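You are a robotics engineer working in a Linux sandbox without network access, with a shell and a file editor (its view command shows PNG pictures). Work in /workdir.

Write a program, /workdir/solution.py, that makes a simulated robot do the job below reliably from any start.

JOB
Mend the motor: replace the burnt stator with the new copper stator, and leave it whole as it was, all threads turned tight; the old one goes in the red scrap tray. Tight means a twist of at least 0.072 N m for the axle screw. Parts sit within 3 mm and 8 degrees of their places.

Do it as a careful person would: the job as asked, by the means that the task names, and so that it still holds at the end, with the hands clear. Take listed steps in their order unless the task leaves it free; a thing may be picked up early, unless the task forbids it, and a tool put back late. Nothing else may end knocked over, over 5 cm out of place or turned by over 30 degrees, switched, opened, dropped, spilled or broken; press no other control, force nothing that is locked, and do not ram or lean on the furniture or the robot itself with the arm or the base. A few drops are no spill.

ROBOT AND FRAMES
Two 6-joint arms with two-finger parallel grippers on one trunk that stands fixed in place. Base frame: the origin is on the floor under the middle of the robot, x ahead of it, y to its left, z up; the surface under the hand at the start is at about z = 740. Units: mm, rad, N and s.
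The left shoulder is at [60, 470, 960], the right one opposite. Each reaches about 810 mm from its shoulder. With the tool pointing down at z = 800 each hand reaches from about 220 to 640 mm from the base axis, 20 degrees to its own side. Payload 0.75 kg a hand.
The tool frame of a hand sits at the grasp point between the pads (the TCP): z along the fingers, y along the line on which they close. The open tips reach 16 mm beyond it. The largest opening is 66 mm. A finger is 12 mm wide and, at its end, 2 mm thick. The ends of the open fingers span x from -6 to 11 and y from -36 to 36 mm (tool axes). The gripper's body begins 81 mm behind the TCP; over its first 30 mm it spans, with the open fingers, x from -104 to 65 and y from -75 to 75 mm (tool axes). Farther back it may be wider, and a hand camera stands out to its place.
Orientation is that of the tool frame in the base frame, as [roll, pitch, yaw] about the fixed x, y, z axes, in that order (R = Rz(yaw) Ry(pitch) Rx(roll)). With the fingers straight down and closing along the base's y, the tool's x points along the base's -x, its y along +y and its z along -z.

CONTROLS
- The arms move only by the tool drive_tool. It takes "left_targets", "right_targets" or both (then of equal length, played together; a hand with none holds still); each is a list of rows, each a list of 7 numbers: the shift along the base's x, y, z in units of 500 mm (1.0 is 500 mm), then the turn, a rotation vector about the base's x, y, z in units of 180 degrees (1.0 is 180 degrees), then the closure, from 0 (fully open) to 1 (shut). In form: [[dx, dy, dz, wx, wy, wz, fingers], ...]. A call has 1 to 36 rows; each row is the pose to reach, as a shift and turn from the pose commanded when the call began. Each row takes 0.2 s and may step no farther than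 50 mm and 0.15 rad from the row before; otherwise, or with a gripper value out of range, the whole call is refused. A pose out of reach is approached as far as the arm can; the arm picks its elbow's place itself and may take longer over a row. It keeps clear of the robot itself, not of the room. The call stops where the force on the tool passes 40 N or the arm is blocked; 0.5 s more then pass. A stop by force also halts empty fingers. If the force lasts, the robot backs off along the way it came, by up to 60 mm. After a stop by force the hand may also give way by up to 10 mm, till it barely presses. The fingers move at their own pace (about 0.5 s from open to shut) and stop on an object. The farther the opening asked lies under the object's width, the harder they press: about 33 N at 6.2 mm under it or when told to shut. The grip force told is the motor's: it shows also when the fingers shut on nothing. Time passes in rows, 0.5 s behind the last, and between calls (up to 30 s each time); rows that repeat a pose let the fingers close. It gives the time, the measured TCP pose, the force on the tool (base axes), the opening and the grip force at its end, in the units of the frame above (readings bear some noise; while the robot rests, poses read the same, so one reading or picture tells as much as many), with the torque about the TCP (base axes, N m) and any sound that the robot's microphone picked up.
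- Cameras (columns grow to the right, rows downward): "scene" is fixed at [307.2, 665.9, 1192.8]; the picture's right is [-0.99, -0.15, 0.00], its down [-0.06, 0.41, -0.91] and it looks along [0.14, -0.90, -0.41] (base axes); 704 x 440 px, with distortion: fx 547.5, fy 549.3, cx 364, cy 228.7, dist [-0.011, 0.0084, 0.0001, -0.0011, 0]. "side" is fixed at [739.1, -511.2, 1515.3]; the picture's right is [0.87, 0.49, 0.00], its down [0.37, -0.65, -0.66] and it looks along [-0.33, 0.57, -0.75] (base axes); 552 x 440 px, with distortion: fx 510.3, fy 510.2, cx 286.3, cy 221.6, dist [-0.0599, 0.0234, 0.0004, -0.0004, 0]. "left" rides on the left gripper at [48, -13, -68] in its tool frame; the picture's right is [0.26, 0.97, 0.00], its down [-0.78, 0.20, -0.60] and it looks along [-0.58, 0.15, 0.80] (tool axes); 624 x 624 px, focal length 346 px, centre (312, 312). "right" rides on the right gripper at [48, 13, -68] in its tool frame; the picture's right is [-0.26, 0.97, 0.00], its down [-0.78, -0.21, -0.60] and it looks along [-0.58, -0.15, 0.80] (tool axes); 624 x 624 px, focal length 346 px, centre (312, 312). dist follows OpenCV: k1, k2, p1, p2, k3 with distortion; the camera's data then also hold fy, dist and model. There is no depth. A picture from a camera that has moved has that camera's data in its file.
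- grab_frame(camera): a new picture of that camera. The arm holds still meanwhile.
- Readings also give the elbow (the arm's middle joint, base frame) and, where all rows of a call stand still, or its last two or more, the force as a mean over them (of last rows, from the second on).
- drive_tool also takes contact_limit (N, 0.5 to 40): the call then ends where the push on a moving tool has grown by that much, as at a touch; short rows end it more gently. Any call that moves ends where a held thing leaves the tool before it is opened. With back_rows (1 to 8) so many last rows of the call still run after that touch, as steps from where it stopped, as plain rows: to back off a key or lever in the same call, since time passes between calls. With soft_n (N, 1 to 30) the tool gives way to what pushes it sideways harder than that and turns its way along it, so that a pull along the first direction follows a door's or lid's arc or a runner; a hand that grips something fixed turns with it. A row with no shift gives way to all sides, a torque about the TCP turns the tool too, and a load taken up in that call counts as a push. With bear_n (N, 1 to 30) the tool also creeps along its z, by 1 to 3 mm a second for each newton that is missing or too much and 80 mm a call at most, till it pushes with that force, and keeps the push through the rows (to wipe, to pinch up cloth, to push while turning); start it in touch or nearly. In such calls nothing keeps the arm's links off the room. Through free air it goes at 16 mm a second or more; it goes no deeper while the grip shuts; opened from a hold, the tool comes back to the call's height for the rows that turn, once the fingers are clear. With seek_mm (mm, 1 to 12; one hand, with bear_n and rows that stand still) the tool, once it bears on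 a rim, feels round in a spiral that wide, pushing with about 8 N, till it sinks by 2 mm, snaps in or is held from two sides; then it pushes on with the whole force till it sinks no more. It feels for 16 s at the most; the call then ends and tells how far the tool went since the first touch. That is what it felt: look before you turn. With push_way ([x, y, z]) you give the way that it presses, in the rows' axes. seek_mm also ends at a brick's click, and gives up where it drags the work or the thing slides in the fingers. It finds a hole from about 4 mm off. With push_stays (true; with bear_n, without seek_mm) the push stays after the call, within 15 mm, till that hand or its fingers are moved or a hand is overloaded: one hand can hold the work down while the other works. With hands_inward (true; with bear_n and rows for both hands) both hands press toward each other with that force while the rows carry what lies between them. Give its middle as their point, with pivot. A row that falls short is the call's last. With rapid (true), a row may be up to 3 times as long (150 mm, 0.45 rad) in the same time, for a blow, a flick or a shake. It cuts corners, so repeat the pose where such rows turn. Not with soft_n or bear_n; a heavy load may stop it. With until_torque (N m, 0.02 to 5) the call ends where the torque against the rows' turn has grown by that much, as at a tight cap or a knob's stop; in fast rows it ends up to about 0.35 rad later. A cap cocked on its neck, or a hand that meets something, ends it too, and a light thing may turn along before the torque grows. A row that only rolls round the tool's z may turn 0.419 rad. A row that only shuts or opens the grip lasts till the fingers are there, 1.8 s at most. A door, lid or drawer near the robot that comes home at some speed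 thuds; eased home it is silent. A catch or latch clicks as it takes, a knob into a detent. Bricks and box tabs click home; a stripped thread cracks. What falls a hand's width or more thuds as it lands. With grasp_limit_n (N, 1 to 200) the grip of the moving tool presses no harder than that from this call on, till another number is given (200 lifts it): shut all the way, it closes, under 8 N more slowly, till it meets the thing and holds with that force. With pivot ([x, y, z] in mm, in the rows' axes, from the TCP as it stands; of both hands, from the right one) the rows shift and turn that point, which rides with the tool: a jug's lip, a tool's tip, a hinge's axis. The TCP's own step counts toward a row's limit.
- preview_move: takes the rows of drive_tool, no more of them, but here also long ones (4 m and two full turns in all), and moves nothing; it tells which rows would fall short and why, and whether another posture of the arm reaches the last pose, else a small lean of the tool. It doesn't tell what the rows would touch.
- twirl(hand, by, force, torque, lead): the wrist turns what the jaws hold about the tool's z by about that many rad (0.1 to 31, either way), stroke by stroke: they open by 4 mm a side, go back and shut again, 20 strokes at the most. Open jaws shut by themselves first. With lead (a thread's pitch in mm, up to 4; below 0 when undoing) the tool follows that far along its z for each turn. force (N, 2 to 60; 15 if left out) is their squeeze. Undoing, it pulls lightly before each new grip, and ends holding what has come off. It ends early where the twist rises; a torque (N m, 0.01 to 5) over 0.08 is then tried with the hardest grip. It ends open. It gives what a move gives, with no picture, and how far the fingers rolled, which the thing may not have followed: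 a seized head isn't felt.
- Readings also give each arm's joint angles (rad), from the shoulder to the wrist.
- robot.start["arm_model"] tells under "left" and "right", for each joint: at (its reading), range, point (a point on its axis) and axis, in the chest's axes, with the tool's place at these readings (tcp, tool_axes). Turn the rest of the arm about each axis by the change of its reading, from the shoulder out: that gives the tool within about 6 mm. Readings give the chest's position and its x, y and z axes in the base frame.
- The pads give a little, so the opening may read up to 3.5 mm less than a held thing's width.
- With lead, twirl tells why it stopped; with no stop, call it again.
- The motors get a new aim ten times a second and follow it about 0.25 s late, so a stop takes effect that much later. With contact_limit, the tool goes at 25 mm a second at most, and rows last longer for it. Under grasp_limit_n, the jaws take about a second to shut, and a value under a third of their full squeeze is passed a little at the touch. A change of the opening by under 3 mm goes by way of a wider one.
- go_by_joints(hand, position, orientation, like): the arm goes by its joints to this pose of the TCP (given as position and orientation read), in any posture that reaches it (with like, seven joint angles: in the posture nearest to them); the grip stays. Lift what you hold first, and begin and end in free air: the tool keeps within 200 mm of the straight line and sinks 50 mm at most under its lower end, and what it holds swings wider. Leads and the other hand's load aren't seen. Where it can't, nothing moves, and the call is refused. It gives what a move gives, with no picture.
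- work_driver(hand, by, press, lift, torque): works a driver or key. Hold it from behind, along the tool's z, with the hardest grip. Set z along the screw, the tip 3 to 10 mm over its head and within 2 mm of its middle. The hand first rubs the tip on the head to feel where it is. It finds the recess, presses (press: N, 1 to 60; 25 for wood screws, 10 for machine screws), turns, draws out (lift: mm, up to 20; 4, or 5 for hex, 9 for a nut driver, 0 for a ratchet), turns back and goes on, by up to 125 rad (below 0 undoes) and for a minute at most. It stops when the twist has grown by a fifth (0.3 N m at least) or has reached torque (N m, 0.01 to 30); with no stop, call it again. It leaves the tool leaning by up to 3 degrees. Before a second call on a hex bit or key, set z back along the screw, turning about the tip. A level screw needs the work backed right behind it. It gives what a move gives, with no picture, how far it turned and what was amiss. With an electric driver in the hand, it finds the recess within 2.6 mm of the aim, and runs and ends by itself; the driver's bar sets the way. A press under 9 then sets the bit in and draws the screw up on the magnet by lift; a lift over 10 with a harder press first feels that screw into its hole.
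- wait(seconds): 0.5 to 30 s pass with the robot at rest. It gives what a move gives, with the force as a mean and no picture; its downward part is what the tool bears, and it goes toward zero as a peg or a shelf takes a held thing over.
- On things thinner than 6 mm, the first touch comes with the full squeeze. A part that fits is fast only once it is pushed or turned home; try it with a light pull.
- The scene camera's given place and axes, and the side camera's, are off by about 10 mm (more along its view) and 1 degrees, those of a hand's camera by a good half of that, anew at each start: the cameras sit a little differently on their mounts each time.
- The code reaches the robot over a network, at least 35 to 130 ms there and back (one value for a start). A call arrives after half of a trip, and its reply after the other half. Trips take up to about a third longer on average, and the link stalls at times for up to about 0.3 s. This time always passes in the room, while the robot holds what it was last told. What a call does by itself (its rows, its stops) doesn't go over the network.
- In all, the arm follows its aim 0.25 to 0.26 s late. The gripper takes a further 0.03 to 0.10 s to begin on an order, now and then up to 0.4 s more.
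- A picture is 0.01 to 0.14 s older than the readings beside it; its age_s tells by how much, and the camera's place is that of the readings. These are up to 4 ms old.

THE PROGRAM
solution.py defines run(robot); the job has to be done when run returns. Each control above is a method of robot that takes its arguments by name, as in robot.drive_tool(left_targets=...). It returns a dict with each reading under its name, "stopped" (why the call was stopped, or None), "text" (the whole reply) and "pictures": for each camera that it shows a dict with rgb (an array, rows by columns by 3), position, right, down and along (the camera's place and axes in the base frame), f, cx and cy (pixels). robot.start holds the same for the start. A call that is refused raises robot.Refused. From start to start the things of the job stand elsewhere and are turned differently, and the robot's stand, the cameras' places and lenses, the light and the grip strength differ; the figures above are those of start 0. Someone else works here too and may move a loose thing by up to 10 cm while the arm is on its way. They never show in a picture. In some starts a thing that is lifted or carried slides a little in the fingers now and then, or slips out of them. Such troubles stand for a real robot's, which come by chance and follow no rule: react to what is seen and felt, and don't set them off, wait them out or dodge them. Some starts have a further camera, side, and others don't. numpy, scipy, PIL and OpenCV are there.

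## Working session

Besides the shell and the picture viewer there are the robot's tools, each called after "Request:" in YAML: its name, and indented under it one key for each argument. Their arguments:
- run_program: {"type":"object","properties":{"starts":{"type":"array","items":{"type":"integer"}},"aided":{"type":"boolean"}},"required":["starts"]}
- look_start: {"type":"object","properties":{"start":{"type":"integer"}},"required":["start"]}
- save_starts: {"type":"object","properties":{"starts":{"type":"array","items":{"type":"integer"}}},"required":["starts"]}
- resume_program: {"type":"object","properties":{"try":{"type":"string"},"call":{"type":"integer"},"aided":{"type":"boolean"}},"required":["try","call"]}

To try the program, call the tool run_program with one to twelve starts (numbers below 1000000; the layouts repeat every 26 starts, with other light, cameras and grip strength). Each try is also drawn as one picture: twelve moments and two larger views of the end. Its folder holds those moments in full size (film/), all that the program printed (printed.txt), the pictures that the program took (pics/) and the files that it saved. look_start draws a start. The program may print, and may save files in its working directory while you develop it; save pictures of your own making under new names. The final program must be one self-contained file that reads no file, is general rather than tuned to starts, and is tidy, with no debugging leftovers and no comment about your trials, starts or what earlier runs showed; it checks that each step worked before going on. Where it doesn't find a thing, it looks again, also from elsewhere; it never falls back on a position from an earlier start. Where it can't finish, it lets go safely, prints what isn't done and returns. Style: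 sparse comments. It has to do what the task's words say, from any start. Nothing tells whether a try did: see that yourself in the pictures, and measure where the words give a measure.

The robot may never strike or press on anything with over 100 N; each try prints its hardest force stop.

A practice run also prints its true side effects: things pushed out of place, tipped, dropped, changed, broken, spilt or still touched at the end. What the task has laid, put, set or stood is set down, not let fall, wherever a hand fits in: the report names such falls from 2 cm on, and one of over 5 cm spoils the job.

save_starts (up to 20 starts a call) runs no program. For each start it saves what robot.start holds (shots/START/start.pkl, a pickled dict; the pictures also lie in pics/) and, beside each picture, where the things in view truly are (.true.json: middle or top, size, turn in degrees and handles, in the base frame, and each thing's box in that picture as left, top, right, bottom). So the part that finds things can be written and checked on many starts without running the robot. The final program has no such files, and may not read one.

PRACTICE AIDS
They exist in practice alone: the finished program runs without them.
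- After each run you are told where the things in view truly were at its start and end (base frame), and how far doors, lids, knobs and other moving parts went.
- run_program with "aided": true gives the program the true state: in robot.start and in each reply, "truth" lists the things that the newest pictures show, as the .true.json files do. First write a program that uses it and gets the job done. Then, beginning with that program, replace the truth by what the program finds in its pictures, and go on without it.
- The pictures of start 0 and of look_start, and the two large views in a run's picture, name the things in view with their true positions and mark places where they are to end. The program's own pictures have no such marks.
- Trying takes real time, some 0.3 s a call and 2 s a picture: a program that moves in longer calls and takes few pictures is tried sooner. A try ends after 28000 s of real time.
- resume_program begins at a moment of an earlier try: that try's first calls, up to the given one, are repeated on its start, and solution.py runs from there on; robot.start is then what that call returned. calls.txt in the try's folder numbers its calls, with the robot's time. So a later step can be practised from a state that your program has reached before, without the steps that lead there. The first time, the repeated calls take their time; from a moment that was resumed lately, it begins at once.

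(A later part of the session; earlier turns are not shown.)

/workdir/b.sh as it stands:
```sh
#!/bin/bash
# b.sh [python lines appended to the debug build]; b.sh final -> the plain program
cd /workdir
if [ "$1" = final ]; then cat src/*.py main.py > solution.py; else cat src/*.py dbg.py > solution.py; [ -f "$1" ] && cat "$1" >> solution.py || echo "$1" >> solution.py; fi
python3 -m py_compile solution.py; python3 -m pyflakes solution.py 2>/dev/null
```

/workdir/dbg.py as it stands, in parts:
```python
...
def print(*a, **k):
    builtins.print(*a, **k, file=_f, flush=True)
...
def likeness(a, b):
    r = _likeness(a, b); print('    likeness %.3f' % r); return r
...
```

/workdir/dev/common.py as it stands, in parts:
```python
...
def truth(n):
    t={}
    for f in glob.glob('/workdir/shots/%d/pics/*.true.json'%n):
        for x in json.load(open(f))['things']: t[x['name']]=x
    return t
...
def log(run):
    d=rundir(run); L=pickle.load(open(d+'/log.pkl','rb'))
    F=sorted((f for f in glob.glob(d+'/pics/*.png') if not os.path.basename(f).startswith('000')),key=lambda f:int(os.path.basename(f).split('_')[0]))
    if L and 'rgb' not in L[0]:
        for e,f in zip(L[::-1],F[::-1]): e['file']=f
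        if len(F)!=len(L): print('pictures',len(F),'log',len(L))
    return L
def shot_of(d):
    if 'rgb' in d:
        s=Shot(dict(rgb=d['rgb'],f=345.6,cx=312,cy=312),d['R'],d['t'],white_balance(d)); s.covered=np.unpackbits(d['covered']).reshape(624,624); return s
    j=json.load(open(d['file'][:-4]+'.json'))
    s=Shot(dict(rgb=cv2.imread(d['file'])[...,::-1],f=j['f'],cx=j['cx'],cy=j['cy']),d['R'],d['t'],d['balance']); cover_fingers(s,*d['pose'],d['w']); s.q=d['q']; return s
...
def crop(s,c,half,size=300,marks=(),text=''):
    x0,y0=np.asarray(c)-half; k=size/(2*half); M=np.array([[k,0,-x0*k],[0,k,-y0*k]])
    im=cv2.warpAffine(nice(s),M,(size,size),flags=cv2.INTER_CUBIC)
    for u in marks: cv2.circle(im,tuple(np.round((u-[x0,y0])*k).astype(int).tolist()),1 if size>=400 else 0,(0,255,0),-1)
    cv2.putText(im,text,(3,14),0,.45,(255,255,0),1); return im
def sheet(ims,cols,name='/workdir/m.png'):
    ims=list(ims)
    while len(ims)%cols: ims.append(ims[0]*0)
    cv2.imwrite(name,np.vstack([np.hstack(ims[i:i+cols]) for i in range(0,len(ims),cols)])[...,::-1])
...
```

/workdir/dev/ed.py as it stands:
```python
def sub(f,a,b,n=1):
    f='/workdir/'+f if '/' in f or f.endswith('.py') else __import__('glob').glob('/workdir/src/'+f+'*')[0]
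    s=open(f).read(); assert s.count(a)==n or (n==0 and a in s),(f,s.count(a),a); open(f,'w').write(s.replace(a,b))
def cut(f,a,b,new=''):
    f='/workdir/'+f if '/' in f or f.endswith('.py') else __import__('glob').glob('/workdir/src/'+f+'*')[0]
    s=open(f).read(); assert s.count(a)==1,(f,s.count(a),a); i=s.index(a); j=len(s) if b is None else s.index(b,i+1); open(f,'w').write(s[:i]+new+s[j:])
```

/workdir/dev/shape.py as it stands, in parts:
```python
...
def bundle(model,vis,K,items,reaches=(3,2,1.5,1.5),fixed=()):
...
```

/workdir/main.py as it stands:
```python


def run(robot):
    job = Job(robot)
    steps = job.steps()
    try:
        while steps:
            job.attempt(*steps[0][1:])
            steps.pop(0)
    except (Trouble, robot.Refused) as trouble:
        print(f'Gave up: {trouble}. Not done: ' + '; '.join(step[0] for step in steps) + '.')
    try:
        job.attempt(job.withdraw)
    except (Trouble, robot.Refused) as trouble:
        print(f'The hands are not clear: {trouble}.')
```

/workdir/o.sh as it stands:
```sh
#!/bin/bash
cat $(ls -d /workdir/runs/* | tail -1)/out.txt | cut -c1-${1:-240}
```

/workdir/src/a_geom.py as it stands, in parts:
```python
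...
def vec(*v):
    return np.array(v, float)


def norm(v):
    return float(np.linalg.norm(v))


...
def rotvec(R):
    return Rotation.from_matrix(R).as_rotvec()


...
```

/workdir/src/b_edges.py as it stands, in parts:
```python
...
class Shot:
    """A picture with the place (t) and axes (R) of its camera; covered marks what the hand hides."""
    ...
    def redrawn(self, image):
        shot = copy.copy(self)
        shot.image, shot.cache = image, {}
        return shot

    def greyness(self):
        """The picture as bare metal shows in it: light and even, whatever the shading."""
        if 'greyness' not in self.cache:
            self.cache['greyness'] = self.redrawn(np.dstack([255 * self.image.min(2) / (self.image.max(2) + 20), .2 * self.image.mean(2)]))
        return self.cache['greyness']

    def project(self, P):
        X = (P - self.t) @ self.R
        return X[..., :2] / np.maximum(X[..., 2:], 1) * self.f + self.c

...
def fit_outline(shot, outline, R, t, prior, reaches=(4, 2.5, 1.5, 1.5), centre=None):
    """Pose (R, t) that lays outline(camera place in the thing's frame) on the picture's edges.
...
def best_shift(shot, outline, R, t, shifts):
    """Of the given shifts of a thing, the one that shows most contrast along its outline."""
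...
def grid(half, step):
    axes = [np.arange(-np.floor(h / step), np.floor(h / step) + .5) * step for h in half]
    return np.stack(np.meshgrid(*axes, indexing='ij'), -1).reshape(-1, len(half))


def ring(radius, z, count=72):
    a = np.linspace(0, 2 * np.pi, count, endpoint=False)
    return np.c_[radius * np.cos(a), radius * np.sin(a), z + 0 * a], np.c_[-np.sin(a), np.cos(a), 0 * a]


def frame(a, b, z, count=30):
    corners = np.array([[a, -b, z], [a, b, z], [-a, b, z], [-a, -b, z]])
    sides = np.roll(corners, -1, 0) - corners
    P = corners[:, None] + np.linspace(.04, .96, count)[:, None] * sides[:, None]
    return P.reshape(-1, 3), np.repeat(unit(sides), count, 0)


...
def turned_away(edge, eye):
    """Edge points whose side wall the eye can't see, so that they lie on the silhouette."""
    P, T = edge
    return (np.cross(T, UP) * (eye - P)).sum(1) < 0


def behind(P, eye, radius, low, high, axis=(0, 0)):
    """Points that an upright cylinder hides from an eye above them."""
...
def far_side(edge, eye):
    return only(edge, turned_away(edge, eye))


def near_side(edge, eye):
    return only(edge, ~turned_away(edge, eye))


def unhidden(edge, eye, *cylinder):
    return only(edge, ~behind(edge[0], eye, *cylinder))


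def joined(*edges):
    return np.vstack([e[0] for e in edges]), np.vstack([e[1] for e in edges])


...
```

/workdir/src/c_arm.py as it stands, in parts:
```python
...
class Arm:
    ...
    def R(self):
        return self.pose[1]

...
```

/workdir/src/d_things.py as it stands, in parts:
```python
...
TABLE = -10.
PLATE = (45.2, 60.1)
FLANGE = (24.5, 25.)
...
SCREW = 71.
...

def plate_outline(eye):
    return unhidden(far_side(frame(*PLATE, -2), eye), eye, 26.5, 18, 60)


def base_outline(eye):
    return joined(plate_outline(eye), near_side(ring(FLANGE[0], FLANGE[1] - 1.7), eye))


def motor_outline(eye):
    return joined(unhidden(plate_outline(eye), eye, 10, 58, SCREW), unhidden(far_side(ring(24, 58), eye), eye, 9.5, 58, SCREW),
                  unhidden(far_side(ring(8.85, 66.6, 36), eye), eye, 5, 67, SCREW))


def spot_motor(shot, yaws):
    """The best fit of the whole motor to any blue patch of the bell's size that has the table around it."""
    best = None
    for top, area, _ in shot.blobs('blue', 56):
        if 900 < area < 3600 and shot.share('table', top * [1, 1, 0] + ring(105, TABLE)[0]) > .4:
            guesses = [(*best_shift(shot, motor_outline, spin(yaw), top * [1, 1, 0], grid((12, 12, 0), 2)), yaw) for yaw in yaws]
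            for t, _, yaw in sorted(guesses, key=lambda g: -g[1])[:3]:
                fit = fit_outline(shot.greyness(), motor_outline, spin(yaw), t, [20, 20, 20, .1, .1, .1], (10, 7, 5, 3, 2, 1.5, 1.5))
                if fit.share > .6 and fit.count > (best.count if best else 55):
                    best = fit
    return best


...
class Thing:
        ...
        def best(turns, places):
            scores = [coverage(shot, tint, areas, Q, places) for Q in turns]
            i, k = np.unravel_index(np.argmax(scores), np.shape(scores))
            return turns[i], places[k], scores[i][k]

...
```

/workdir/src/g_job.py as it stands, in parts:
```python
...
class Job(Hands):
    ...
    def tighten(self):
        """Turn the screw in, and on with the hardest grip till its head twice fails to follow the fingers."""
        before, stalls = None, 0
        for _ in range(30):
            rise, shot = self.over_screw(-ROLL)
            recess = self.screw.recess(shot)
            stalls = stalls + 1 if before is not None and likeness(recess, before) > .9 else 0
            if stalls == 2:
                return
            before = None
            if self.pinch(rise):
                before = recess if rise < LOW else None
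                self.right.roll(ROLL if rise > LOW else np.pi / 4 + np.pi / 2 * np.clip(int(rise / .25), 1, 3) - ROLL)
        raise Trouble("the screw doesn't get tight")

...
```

Request:
run_program:
  starts: [1]
  aided: true

```text
start 1: the program ran to its end; ended at 13 s after 13 calls; force stops 0; side effects: none; picture: runs/030_start1/film.png
truly, at the start (base frame, mm): copper stator middle [356.0, -189.0, 749.0], turned 160.0 degrees; ball bearing middle [465.0, -150.0, 798.0], turned -90.0 degrees; rotor bell middle [465.0, -150.0, 792.0], turned -90.0 degrees; brass cup washer middle [465.0, -150.0, 812.0], turned -90.0 degrees; axle screw middle [465.0, -150.0, 811.0], turned -90.0 degrees; burnt stator middle [465.0, -150.0, 784.0], turned -90.0 degrees; scrap top [340.0, 75.0, 744.0], turned -105.0 degrees; yellow screwdriver middle [381.0, -322.0, 824.0], turned -113.0 degrees; red scrap tray middle [340.0, 75.0, 756.0], turned -105.0 degrees; screwdriver holder middle [389.0, -303.0, 768.0], turned -113.0 degrees; stator holder middle [480.0, 65.0, 749.0], turned -90.0 degrees; motor leaflet middle [764.0, -214.0, 873.0], turned -79.0 degrees
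truly, at the end (base frame, mm): copper stator middle [356.0, -189.0, 749.0], turned 160.0 degrees; ball bearing middle [465.0, -150.0, 798.0], turned -90.0 degrees; rotor bell middle [465.0, -150.0, 792.0], turned -90.0 degrees; brass cup washer middle [465.0, -150.0, 812.0], turned -90.0 degrees; axle screw middle [465.0, -150.0, 811.0], turned -90.0 degrees; burnt stator middle [465.0, -150.0, 784.0], turned -90.0 degrees; scrap top [340.0, 75.0, 744.0], turned -105.0 degrees; red scrap tray middle [340.0, 75.0, 756.0], turned -105.0 degrees; stator holder middle [480.0, 65.0, 749.0], turned -90.0 degrees; yellow screwdriver middle [381.0, -322.0, 824.0], turned -113.0 degrees; screwdriver holder middle [389.0, -303.0, 768.0], turned -113.0 degrees
```

```bash
cd /workdir && ./o.sh | tail -30
```

```text
STEP 0 look over the table: call 0, 0 s, real 1 s
      shift [ 453.35 -161.62   -0.  ]
Traceback (most recent call last):
  File "solution.py", line 1607, in run
    job.attempt(*step)
    ~~~~~~~~~~~^^^^^^^
  File "solution.py", line 1498, in attempt
    return step(*args)
  File "solution.py", line 1269, in survey
    self.calibrate(right, shots, ((70, 190, -.6, .1), (100, 175, -.2, .3), (25, 180, -1.2, 0), (10, 120, -.6, 0)))
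    ~~~~~~~~~~~~~~^^^^^^^^^^^^^^^^^^^^^^^^^^^^^^^^^^^^^^^^^^^^^^^^^^^^^^^^^^^^^^^^^^^^^^^^^^^^^^^^^^^^^^^^^^^^^^^^
  File "solution.py", line 1302, in calibrate
    while p[2] < CEILING and self.bench.clearance(arm, p, R, OPEN) < 1.5 * MARGIN:
                             ~~~~~~~~~~~~~~~~~~~~^^^^^^^^^^^^^^^^^
  File "solution.py", line 960, in clearance
    return (self.gap(p[..., None, :] + points @ np.swapaxes(R, -1, -2), (*skip, arm.load)) - room).min(-1)
            ~~~~~~~~^^^^^^^^^^^^^^^^^^^^^^^^^^^^^^^^^^^^^^^^^^^^^^^^^^^^^^^^^^^^^^^^^^^^^^
  File "solution.py", line 951, in gap
    gap = (P[..., 2] - self.ground[self.cell(P)]) * np.where(self.slope[self.cell(P)] > 8, .6, 1)
                       ~~~~~~~~~~~^^^^^^^^^^^^^^
TypeError: 'NoneType' object is not subscriptable
```

```bash
cd /workdir && ls -d runs/02[5-9]* | tr '\n' ' '; cat > dev/t7.py <<'E'
exec(open('/workdir/dev/common.py').read())
L=log(sys.argv[1]); ims=[]
for d in L[:16]:
    s=shot_of(d)
    if norm(s.t[:2])>380: continue
    for g in (s,s.greyness()):
        t,_=best_shift(s,motor_outline,np.eye(3),np.zeros(3),grid((16,16,0),2))
        f=fit_outline(g, motor_outline, np.eye(3), t, [20, 20, 20, .1, .1, .1], (10, 7, 5, 3, 2, 1.5, 1.5))
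        print(d['n'],d['hand'],'%.2f'%f.share,f.count,f.t,np.degrees(rotvec(f.R)),end=' | ')
    print()
    if f.count>30: ims.append(crop(Shot.redrawn(s,np.dstack([g.image[...,0]]*3)),s.project(vec(0,0,20)),28000/norm(s.t),450,s.project(motor_outline((s.t-f.t)@f.R)[0]@f.R.T+f.t),str(d['n'])))
sheet(ims,4)
E
python3 dev/t7.py 029
```

```text
runs/025_start1 runs/027_start12 runs/028_start0 runs/028_start14 runs/028_start2 runs/028_start20 runs/028_start25 runs/028_start3 runs/028_start5 runs/028_start8 runs/029_start1 3 right 0.00 0 [-16. -16.   0.] [0. 0. 0.] | 3 right 0.00 0 [-16. -16.   0.] [0. 0. 0.] | 
5 right 0.00 0 [ 0. -8.  0.] [0. 0. 0.] | 5 right 0.00 0 [ 0. -8.  0.] [0. 0. 0.] | 
7 right 1.00 21 [-0.53 -2.   -0.19] [ 0.02  0.01 -0.06] | 7 right 1.00 21 [-0.22 -2.   -0.08] [ 0.02  0.01 -0.06] | 
9 right 1.00 110 [-0.8 -0.9  2.3] [-0.37  0.3  -0.03] | 9 right 0.84 94 [-0.08 -0.24  1.06] [-0.   -0.14  0.  ] | 
11 right 0.99 126 [ 3.79 -0.54 -4.16] [ 0.2  -0.09 -0.08] | 11 right 0.89 113 [ 1.73 -0.21 -1.73] [ 0.11 -0.8  -0.04] | 
13 right 1.00 21 [ 2.5   0.29 -2.21] [ 0.43 -0.54  0.24] | 13 right 1.00 21 [ 2.74  0.28 -2.3 ] [ 0.41 -0.9   0.22] | 
15 right 0.95 122 [ 1.74  0.93 -2.51] [0.03 0.01 0.  ] | 15 right 0.88 112 [ 0.9   0.62 -0.85] [ 0.08 -0.43  0.  ] | 
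17 right 1.00 91 [-0.47 -1.03  1.09] [ 0.05 -0.54 -0.31] | 17 right 0.86 78 [ 0.05 -0.75  0.87] [ 0.45 -1.26 -0.7 ] | 
19 right 0.87 122 [ 0.64 -0.13 -3.24] [ 0.23  0.28 -0.  ] | 19 right 0.87 123 [ 0.41 -0.02 -1.9 ] [ 0.03 -0.02  0.05] | 
21 right 0.80 111 [ 0.54 -0.22 -0.76] [-0.11  0.06  0.16] | 21 right 0.80 111 [0.16 0.03 0.11] [-0.1  -0.34 -0.08] | 
26 left 0.00 0 [-16. -16.   0.] [0. 0. 0.] | 26 left 0.00 0 [-16. -16.   0.] [0. 0. 0.] | 
28 left 0.96 70 [ 0.58 -0.49  0.56] [-0.8  -1.12  0.48] | 28 left 0.96 70 [ 1.47 -1.98 -0.66] [ 0.01 -0.41 -0.24] | 
30 left 0.83 15 [ 3.93  2.49 -2.69] [-0.18 -0.69  0.01] | 30 left 1.00 16 [ 2.55 -1.24 -0.22] [-0.56 -0.43  0.28] | 
32 left 1.00 74 [-0.08 -0.09  0.66] [-1.01 -0.1  -0.65] | 32 left 0.95 71 [0.07 0.59 0.71] [-0.46 -0.4  -0.32] | 
34 left 0.97 67 [-0.49  0.16  0.43] [-0.81 -0.48 -0.9 ] | 34 left 0.90 62 [-0.24  0.54  0.36] [-0.51 -0.8  -0.57] | 
```

View /workdir/m.png

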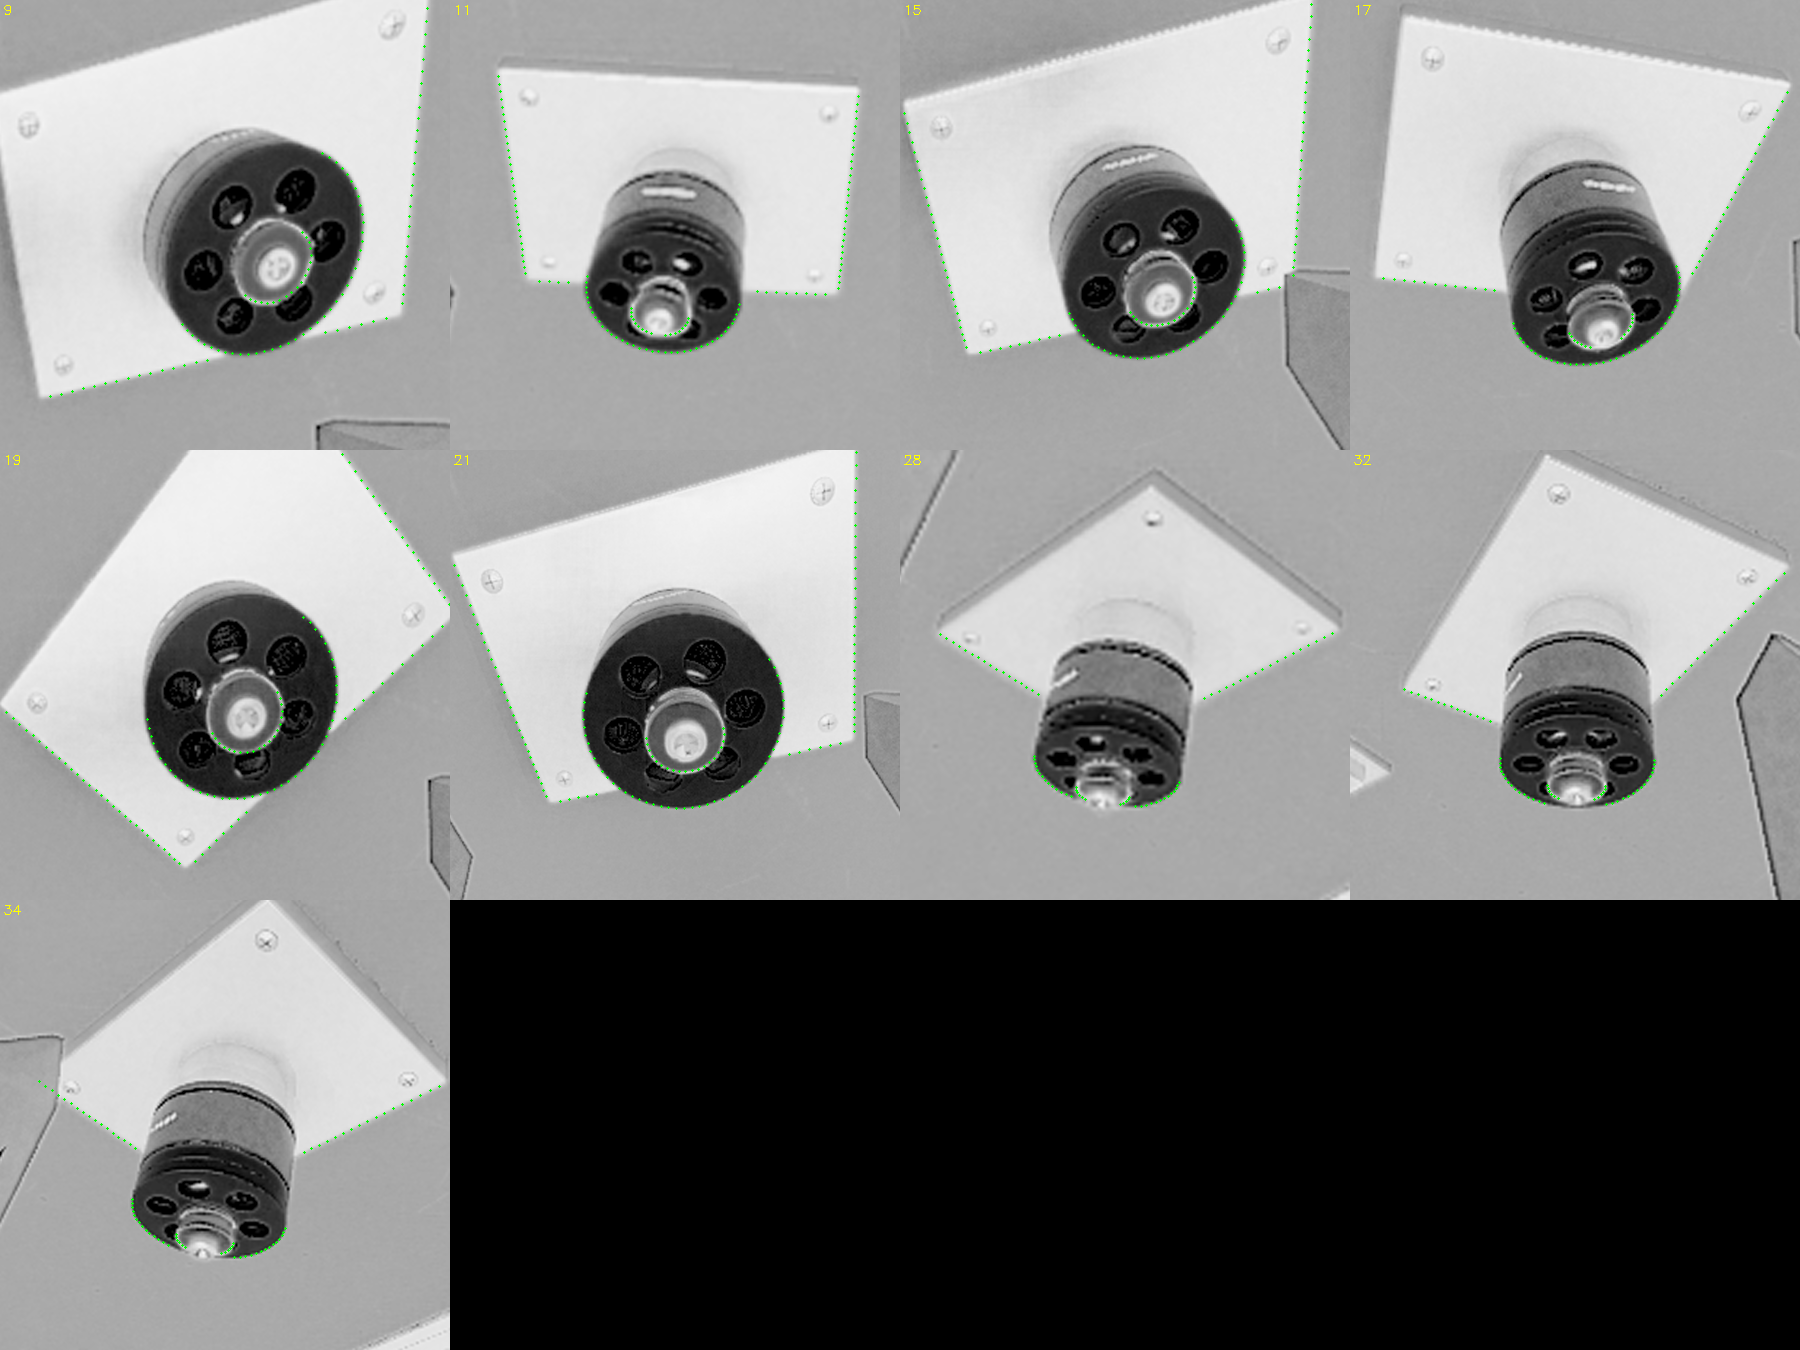

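```bash
cd /workdir && python3 - <<'E'
exec(open('/workdir/dev/ed.py').read())
sub('b','''            self.cache['greyness'] = self.redrawn(np.dstack([255 * self.image.min(2) / (self.image.max(2) + 20), .2 * self.image.mean(2)]))
        return self.cache['greyness']''','''            self.cache['greyness'] = np.dstack([255 * self.image.min(2) / (self.image.max(2) + 20), .2 * self.image.mean(2)])
        return self.redrawn(self.cache['greyness'])''')
sub('d','unhidden(far_side(frame(*PLATE, -2), eye), eye, 26.5, 18, 60)','unhidden(frame(*PLATE, -2), eye, 26.5, 18, 60)')
cut('d','def motor_outline','def spot_motor','''def motor_outline(eye):
    return joined(unhidden(plate_outline(eye), eye, 10, 58, SCREW), unhidden(far_side(ring(24.1, 58), eye), eye, 9.5, 58, SCREW),
                  near_side(ring(24.2, 25.8, 48), eye))


''')
sub('g','likeness(recess, before) > .9','likeness(recess, before) > .87')
E
python3 dev/t7.py 029
```

```text
3 right 0.00 0 [-16.  -6.   0.] [0. 0. 0.] | 3 right 0.00 0 [-16.  -6.   0.] [0. 0. 0.] | 
5 right 0.93 14 [ 2.71  4.75 -6.6 ] [ 1.29  2.37 -0.16] | 5 right 1.00 18 [0.61 1.04 0.13] [ 0.04 -0.22 -0.14] | 
7 right 1.00 53 [  6.58   8.19 -22.13] [-1.56 -2.48 -0.68] | 7 right 1.00 52 [  4.97   5.89 -15.89] [-1.3  -1.65 -0.55] | 
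9 right 0.88 152 [ 1.84  1.62 -4.44] [0.19 0.22 0.09] | 9 right 0.91 158 [ 1.36  1.06 -2.45] [ 0.27 -0.28  0.  ] | 
11 right 0.94 154 [ 3.34 -0.52 -3.86] [ 0.24 -0.36  0.01] | 11 right 0.90 147 [ 2.09 -0.24 -2.08] [ 0.03 -0.89 -0.01] | 
13 right 0.90 93 [ 10.99  -3.31 -15.53] [ 1.42 -3.88  0.81] | 13 right 0.89 92 [  8.87  -2.34 -11.99] [ 1.11 -3.47  0.7 ] | 
15 right 0.91 146 [ 1.99  0.97 -2.82] [ 0.14 -0.13  0.04] | 15 right 0.95 151 [ 1.18  0.66 -1.17] [ 0.19 -0.59 -0.08] | 
17 right 0.96 152 [ 2.45  0.87 -2.21] [ 0.19 -0.33 -0.21] | 17 right 0.96 152 [ 1.88  0.46 -1.22] [ 0.48 -0.7  -0.18] | 
19 right 0.84 140 [ 0.9  -0.06 -3.5 ] [ 0.03  0.19 -0.01] | 19 right 0.92 152 [ 0.51 -0.01 -1.97] [-0.01 -0.31  0.11] | 
21 right 0.78 129 [ 1.4  -0.09 -0.82] [-0.22 -1.22  0.06] | 21 right 0.78 128 [0.53 0.06 0.  ] [-0.01 -0.87 -0.33] | 
26 left 0.00 0 [-16. -16.   0.] [0. 0. 0.] | 26 left 0.00 0 [-16. -16.   0.] [0. 0. 0.] | 
28 left 0.97 141 [ 3.73 -5.16 -2.63] [ 0.08 -0.43  0.58] | 28 left 0.98 143 [ 3.88 -5.25 -3.01] [ 0.42 -0.14  0.54] | 
30 left 1.00 75 [ 3.28 -2.88 -0.64] [0.33 0.62 0.74] | 30 left 1.00 75 [ 3.9  -3.01 -1.43] [0.65 0.09 1.01] | 
32 left 0.95 139 [ 3.   -4.42 -3.25] [-0.34  0.12  0.46] | 32 left 0.99 144 [ 2.75 -3.52 -2.81] [ 0.39 -0.07  0.57] | 
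34 left 0.95 127 [ 3.1  -3.9  -2.84] [-0.27 -0.01  0.56] | 34 left 0.98 131 [ 2.98 -3.27 -2.61] [ 0.29 -0.22  0.69] | 
```

```bash
cd /workdir && cat > dev/t6.py <<'E'
exec(open('/workdir/dev/shape.py').read())
def model(k): return dict(far=frame(k['a'],k['b'],-k['h']),near=frame(k['a']+k['dn'],k['b']+k['dn'],-k['h']),top=ring(k['rt'],58),bot=ring(k['rb'],k['zb'],48))
def vis(g,eye):
    P,T=g['far']; hid=behind(P,eye,26.5,18,60)|behind(P,eye,10,58,72); aw=turned_away(g['far'],eye)
    return dict(far=aw&~hid,near=~aw&~hid,top=turned_away(g['top'],eye)&~behind(g['top'][0],eye,9.5,58,71),bot=~turned_away(g['bot'],eye))
items=[]
for r in ('029','028_start14','028_start2','028_start25','028_start8'):
  k=0
  for d in log(r)[:17]:
    s=shot_of(d); 
    if r!='029':
        s.t=s.t-np.array(d['truth']['rotor bell'][0])*[1,1,0]-[0,0,750] if s.t[2]>700 else s.t
    f=spot_motor(s,(-.1,0,.1))
    if f and f.count>120 and norm(s.t-f.t)<330 and (k<4 or r=='029'): items.append([s.greyness(),f.R,f.t]); k+=1
print(len(items))
K=dict(a=45.2,b=60.1,h=2,dn=0,rt=24.1,rb=24.2,zb=25.8)
bundle(model,vis,K,items,(3,2,1.5,1.5),fixed=('b',))
for it in items: print(it[0].t.round(),it[2],np.degrees(rotvec(it[1])))
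E
time python3 dev/t6.py
```

```text
23
{'a': 45.04, 'b': 60.1, 'h': 0.76, 'dn': 0.12, 'rt': 24.47, 'rb': 24.54, 'zb': 23.31}
   far n 1437 mad 0.12 in 0.98 strength 25
   near n 840 mad 0.15 in 0.97 strength 29
   top n 938 mad 0.10 in 0.98 strength 49
   bot n 445 mad 0.23 in 0.89 strength 34
[-69. -67. 303.] [ 1.34  1.05 -3.47] [ 0.13 -0.33  0.01]
[-100.  -35.  244.] [ 1.28  0.68 -2.29] [ 0.09 -0.33  0.04]
[-131.  -75.  219.] [ 1.74  0.48 -2.07] [ 0.16 -0.27 -0.12]
[-48.  14. 236.] [ 0.5  -0.01 -3.11] [ 0.06 -0.3   0.07]
[-47.   2. 175.] [ 0.58  0.05 -1.4 ] [ 0.01 -0.34 -0.23]
[-115.  195.  230.] [ 2.31 -2.81 -3.  ] [ 0.63 -0.01  0.63]
[-126.  162.  193.] [ 2.36 -2.57 -2.78] [ 0.64 -0.07  0.68]
[-100.  -44.  260.] [ 1.15  0.48 -2.44] [-0.03 -0.21  0.01]
[-146.  -73.  235.] [ 1.61  0.71 -2.29] [ 0.14 -0.21  0.01]
[-52.  10. 252.] [ 1.31  0.18 -2.62] [ 0.02 -0.41  0.27]
[-50.  -2. 192.] [ 0.69  0.07 -1.54] [-0.03 -0.17 -0.29]
[-112.  -55.  261.] [ 1.2   0.62 -2.34] [-0.1   0.11  0.17]
[-154.  -94.  235.] [ 1.57  1.13 -2.17] [-0.04  0.02  0.29]
[-67.  13. 258.] [ 0.88 -0.04 -2.88] [ 0.04 -0.06  0.1 ]
[-66.  -8. 197.] [ 0.89  0.12 -1.34] [ 0.02 -0.21 -0.03]
[-114.  -19.  248.] [ 1.05  0.16 -0.84] [-0.03 -0.43  0.02]
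[-160.  -43.  225.] [ 1.34 -0.04 -1.57] [-0.05 -0.38 -0.13]
[-51.  30. 243.] [ 0.41  0.27 -2.5 ] [-0.26 -0.34  0.13]
[-55.  14. 185.] [ 1.02 -0.04 -1.87] [ 0.01 -0.51  0.09]
[-110.  -20.  254.] [ 0.54 -0.03 -1.97] [-0.06  0.11  0.28]
[-161.  -36.  229.] [ 1.71  0.47 -1.49] [ 0.18  0.06 -0.02]
[-48.  27. 248.] [ 0.59  0.01 -2.71] [-0.04 -0.12  0.21]
[-52.  15. 189.] [ 0.4   0.15 -1.67] [-0.06 -0.07 -0.02]
real	0m34.740s
user	0m44.127s
sys	0m0.832s
```

```bash
cd /workdir && python3 - <<'E'
exec(open('/workdir/dev/common.py').read())
for k,v in truth(1).items(): print(k,{a:b for a,b in v.items() if a not in('name','box')})
E
```

```text
copper stator {'centre': [356.0, -189.0, 749.0], 'size': [40.0, 40.0, 17.0], 'yaw': 160.0, 'tilt': 0, 'foot_top_z': [740.0, 757.0]}
ball bearing {'centre': [465.0, -150.0, 798.0], 'size': [21.0, 21.0, 11.0], 'yaw': -90.0, 'tilt': 0, 'foot_top_z': [792.0, 803.0]}
rotor bell {'centre': [465.0, -150.0, 792.0], 'size': [49.0, 49.0, 32.0], 'yaw': -90.0, 'tilt': 0, 'foot_top_z': [776.0, 808.0]}
brass cup washer {'centre': [465.0, -150.0, 812.0], 'size': [17.0, 17.0, 9.0], 'yaw': -90.0, 'tilt': 0, 'foot_top_z': [808.0, 817.0]}
axle screw {'centre': [465.0, -150.0, 811.0], 'size': [9.0, 9.0, 20.0], 'yaw': -90.0, 'tilt': 0, 'foot_top_z': [801.0, 821.0]}
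burnt stator {'centre': [465.0, -150.0, 784.0], 'size': [40.0, 40.0, 17.0], 'yaw': -90.0, 'tilt': 0, 'foot_top_z': [775.0, 792.0]}
scrap {'top': [340.0, 75.0, 744.0], 'size': [124.0, 94.0], 'yaw': -105.0}
yellow screwdriver {'centre': [381.0, -322.0, 824.0], 'size': [28.0, 24.0, 156.0], 'yaw': -113.0, 'tilt': 2, 'foot_top_z': [746.0, 902.0]}
red scrap tray {'centre': [340.0, 75.0, 756.0], 'size': [130.0, 100.0, 32.0], 'yaw': -105.0, 'tilt': 0, 'foot_top_z': [740.0, 772.0]}
screwdriver holder {'centre': [389.0, -303.0, 768.0], 'size': [100.0, 64.0, 56.0], 'yaw': -113.0, 'tilt': 0, 'foot_top_z': [740.0, 796.0]}
stator holder {'centre': [480.0, 65.0, 749.0], 'size': [64.0, 64.0, 18.0], 'yaw': -90.0, 'tilt': 0, 'foot_top_z': [740.0, 758.0]}
motor leaflet {'centre': [764.0, -214.0, 873.0], 'size': [420.0, 193.0, 265.0], 'yaw': -79.0, 'tilt': 0, 'foot_top_z': [740.0, 1005.0]}
```

```bash
cd /workdir && python3 - <<'E'
exec(open('/workdir/dev/ed.py').read())
sub('d','PLATE = (45.2, 60.1)','PLATE = (45.1, 60.1)')
cut('d','def plate_outline','def spot_motor','''def base_outline(eye):
    return joined(unhidden(frame(*PLATE, -1.2), eye, 26.5, 18, 60), near_side(ring(FLANGE[0], 23.2), eye))


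def motor_outline(eye):
    return unhidden(joined(base_outline(eye), far_side(ring(24.45, 57.7), eye)), eye, 10, 58, SCREW)


''')
sub('d','(best.count if best else 55)','(best.count if best else 100)')
E
./b.sh ""
```

```text
(no output)
```

Request:
run_program:
  starts: [1]
  aided: true

```text
start 1: the program ran to its end; ended at 542 s after 400 calls; force stops 0; side effects: none; picture: runs/031_start1/film.png
truly, at the start (base frame, mm): copper stator middle [356.0, -189.0, 749.0], turned 160.0 degrees; ball bearing middle [465.0, -150.0, 798.0], turned -90.0 degrees; rotor bell middle [465.0, -150.0, 792.0], turned -90.0 degrees; brass cup washer middle [465.0, -150.0, 812.0], turned -90.0 degrees; axle screw middle [465.0, -150.0, 811.0], turned -90.0 degrees; burnt stator middle [465.0, -150.0, 784.0], turned -90.0 degrees; scrap top [340.0, 75.0, 744.0], turned -105.0 degrees; yellow screwdriver middle [381.0, -322.0, 824.0], turned -113.0 degrees; red scrap tray middle [340.0, 75.0, 756.0], turned -105.0 degrees; screwdriver holder middle [389.0, -303.0, 768.0], turned -113.0 degrees; stator holder middle [480.0, 65.0, 749.0], turned -90.0 degrees; motor leaflet middle [764.0, -214.0, 873.0], turned -79.0 degrees
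truly, at the end (base frame, mm): copper stator middle [465.0, -150.0, 784.0], turned 121.0 degrees; ball bearing middle [465.0, -150.0, 798.0], turned -92.0 degrees; rotor bell middle [465.0, -150.0, 792.0], turned -90.0 degrees; brass cup washer middle [465.0, -149.0, 812.0], turned 172.0 degrees; axle screw middle [465.0, -150.0, 811.0], turned -49.0 degrees; burnt stator middle [330.0, 43.0, 752.0], turned -59.0 degrees; scrap top [340.0, 75.0, 744.0], turned -105.0 degrees; yellow screwdriver middle [381.0, -322.0, 824.0], turned -113.0 degrees; screwdriver holder middle [389.0, -303.0, 768.0], turned -113.0 degrees; red scrap tray middle [340.0, 75.0, 756.0], turned -105.0 degrees
```

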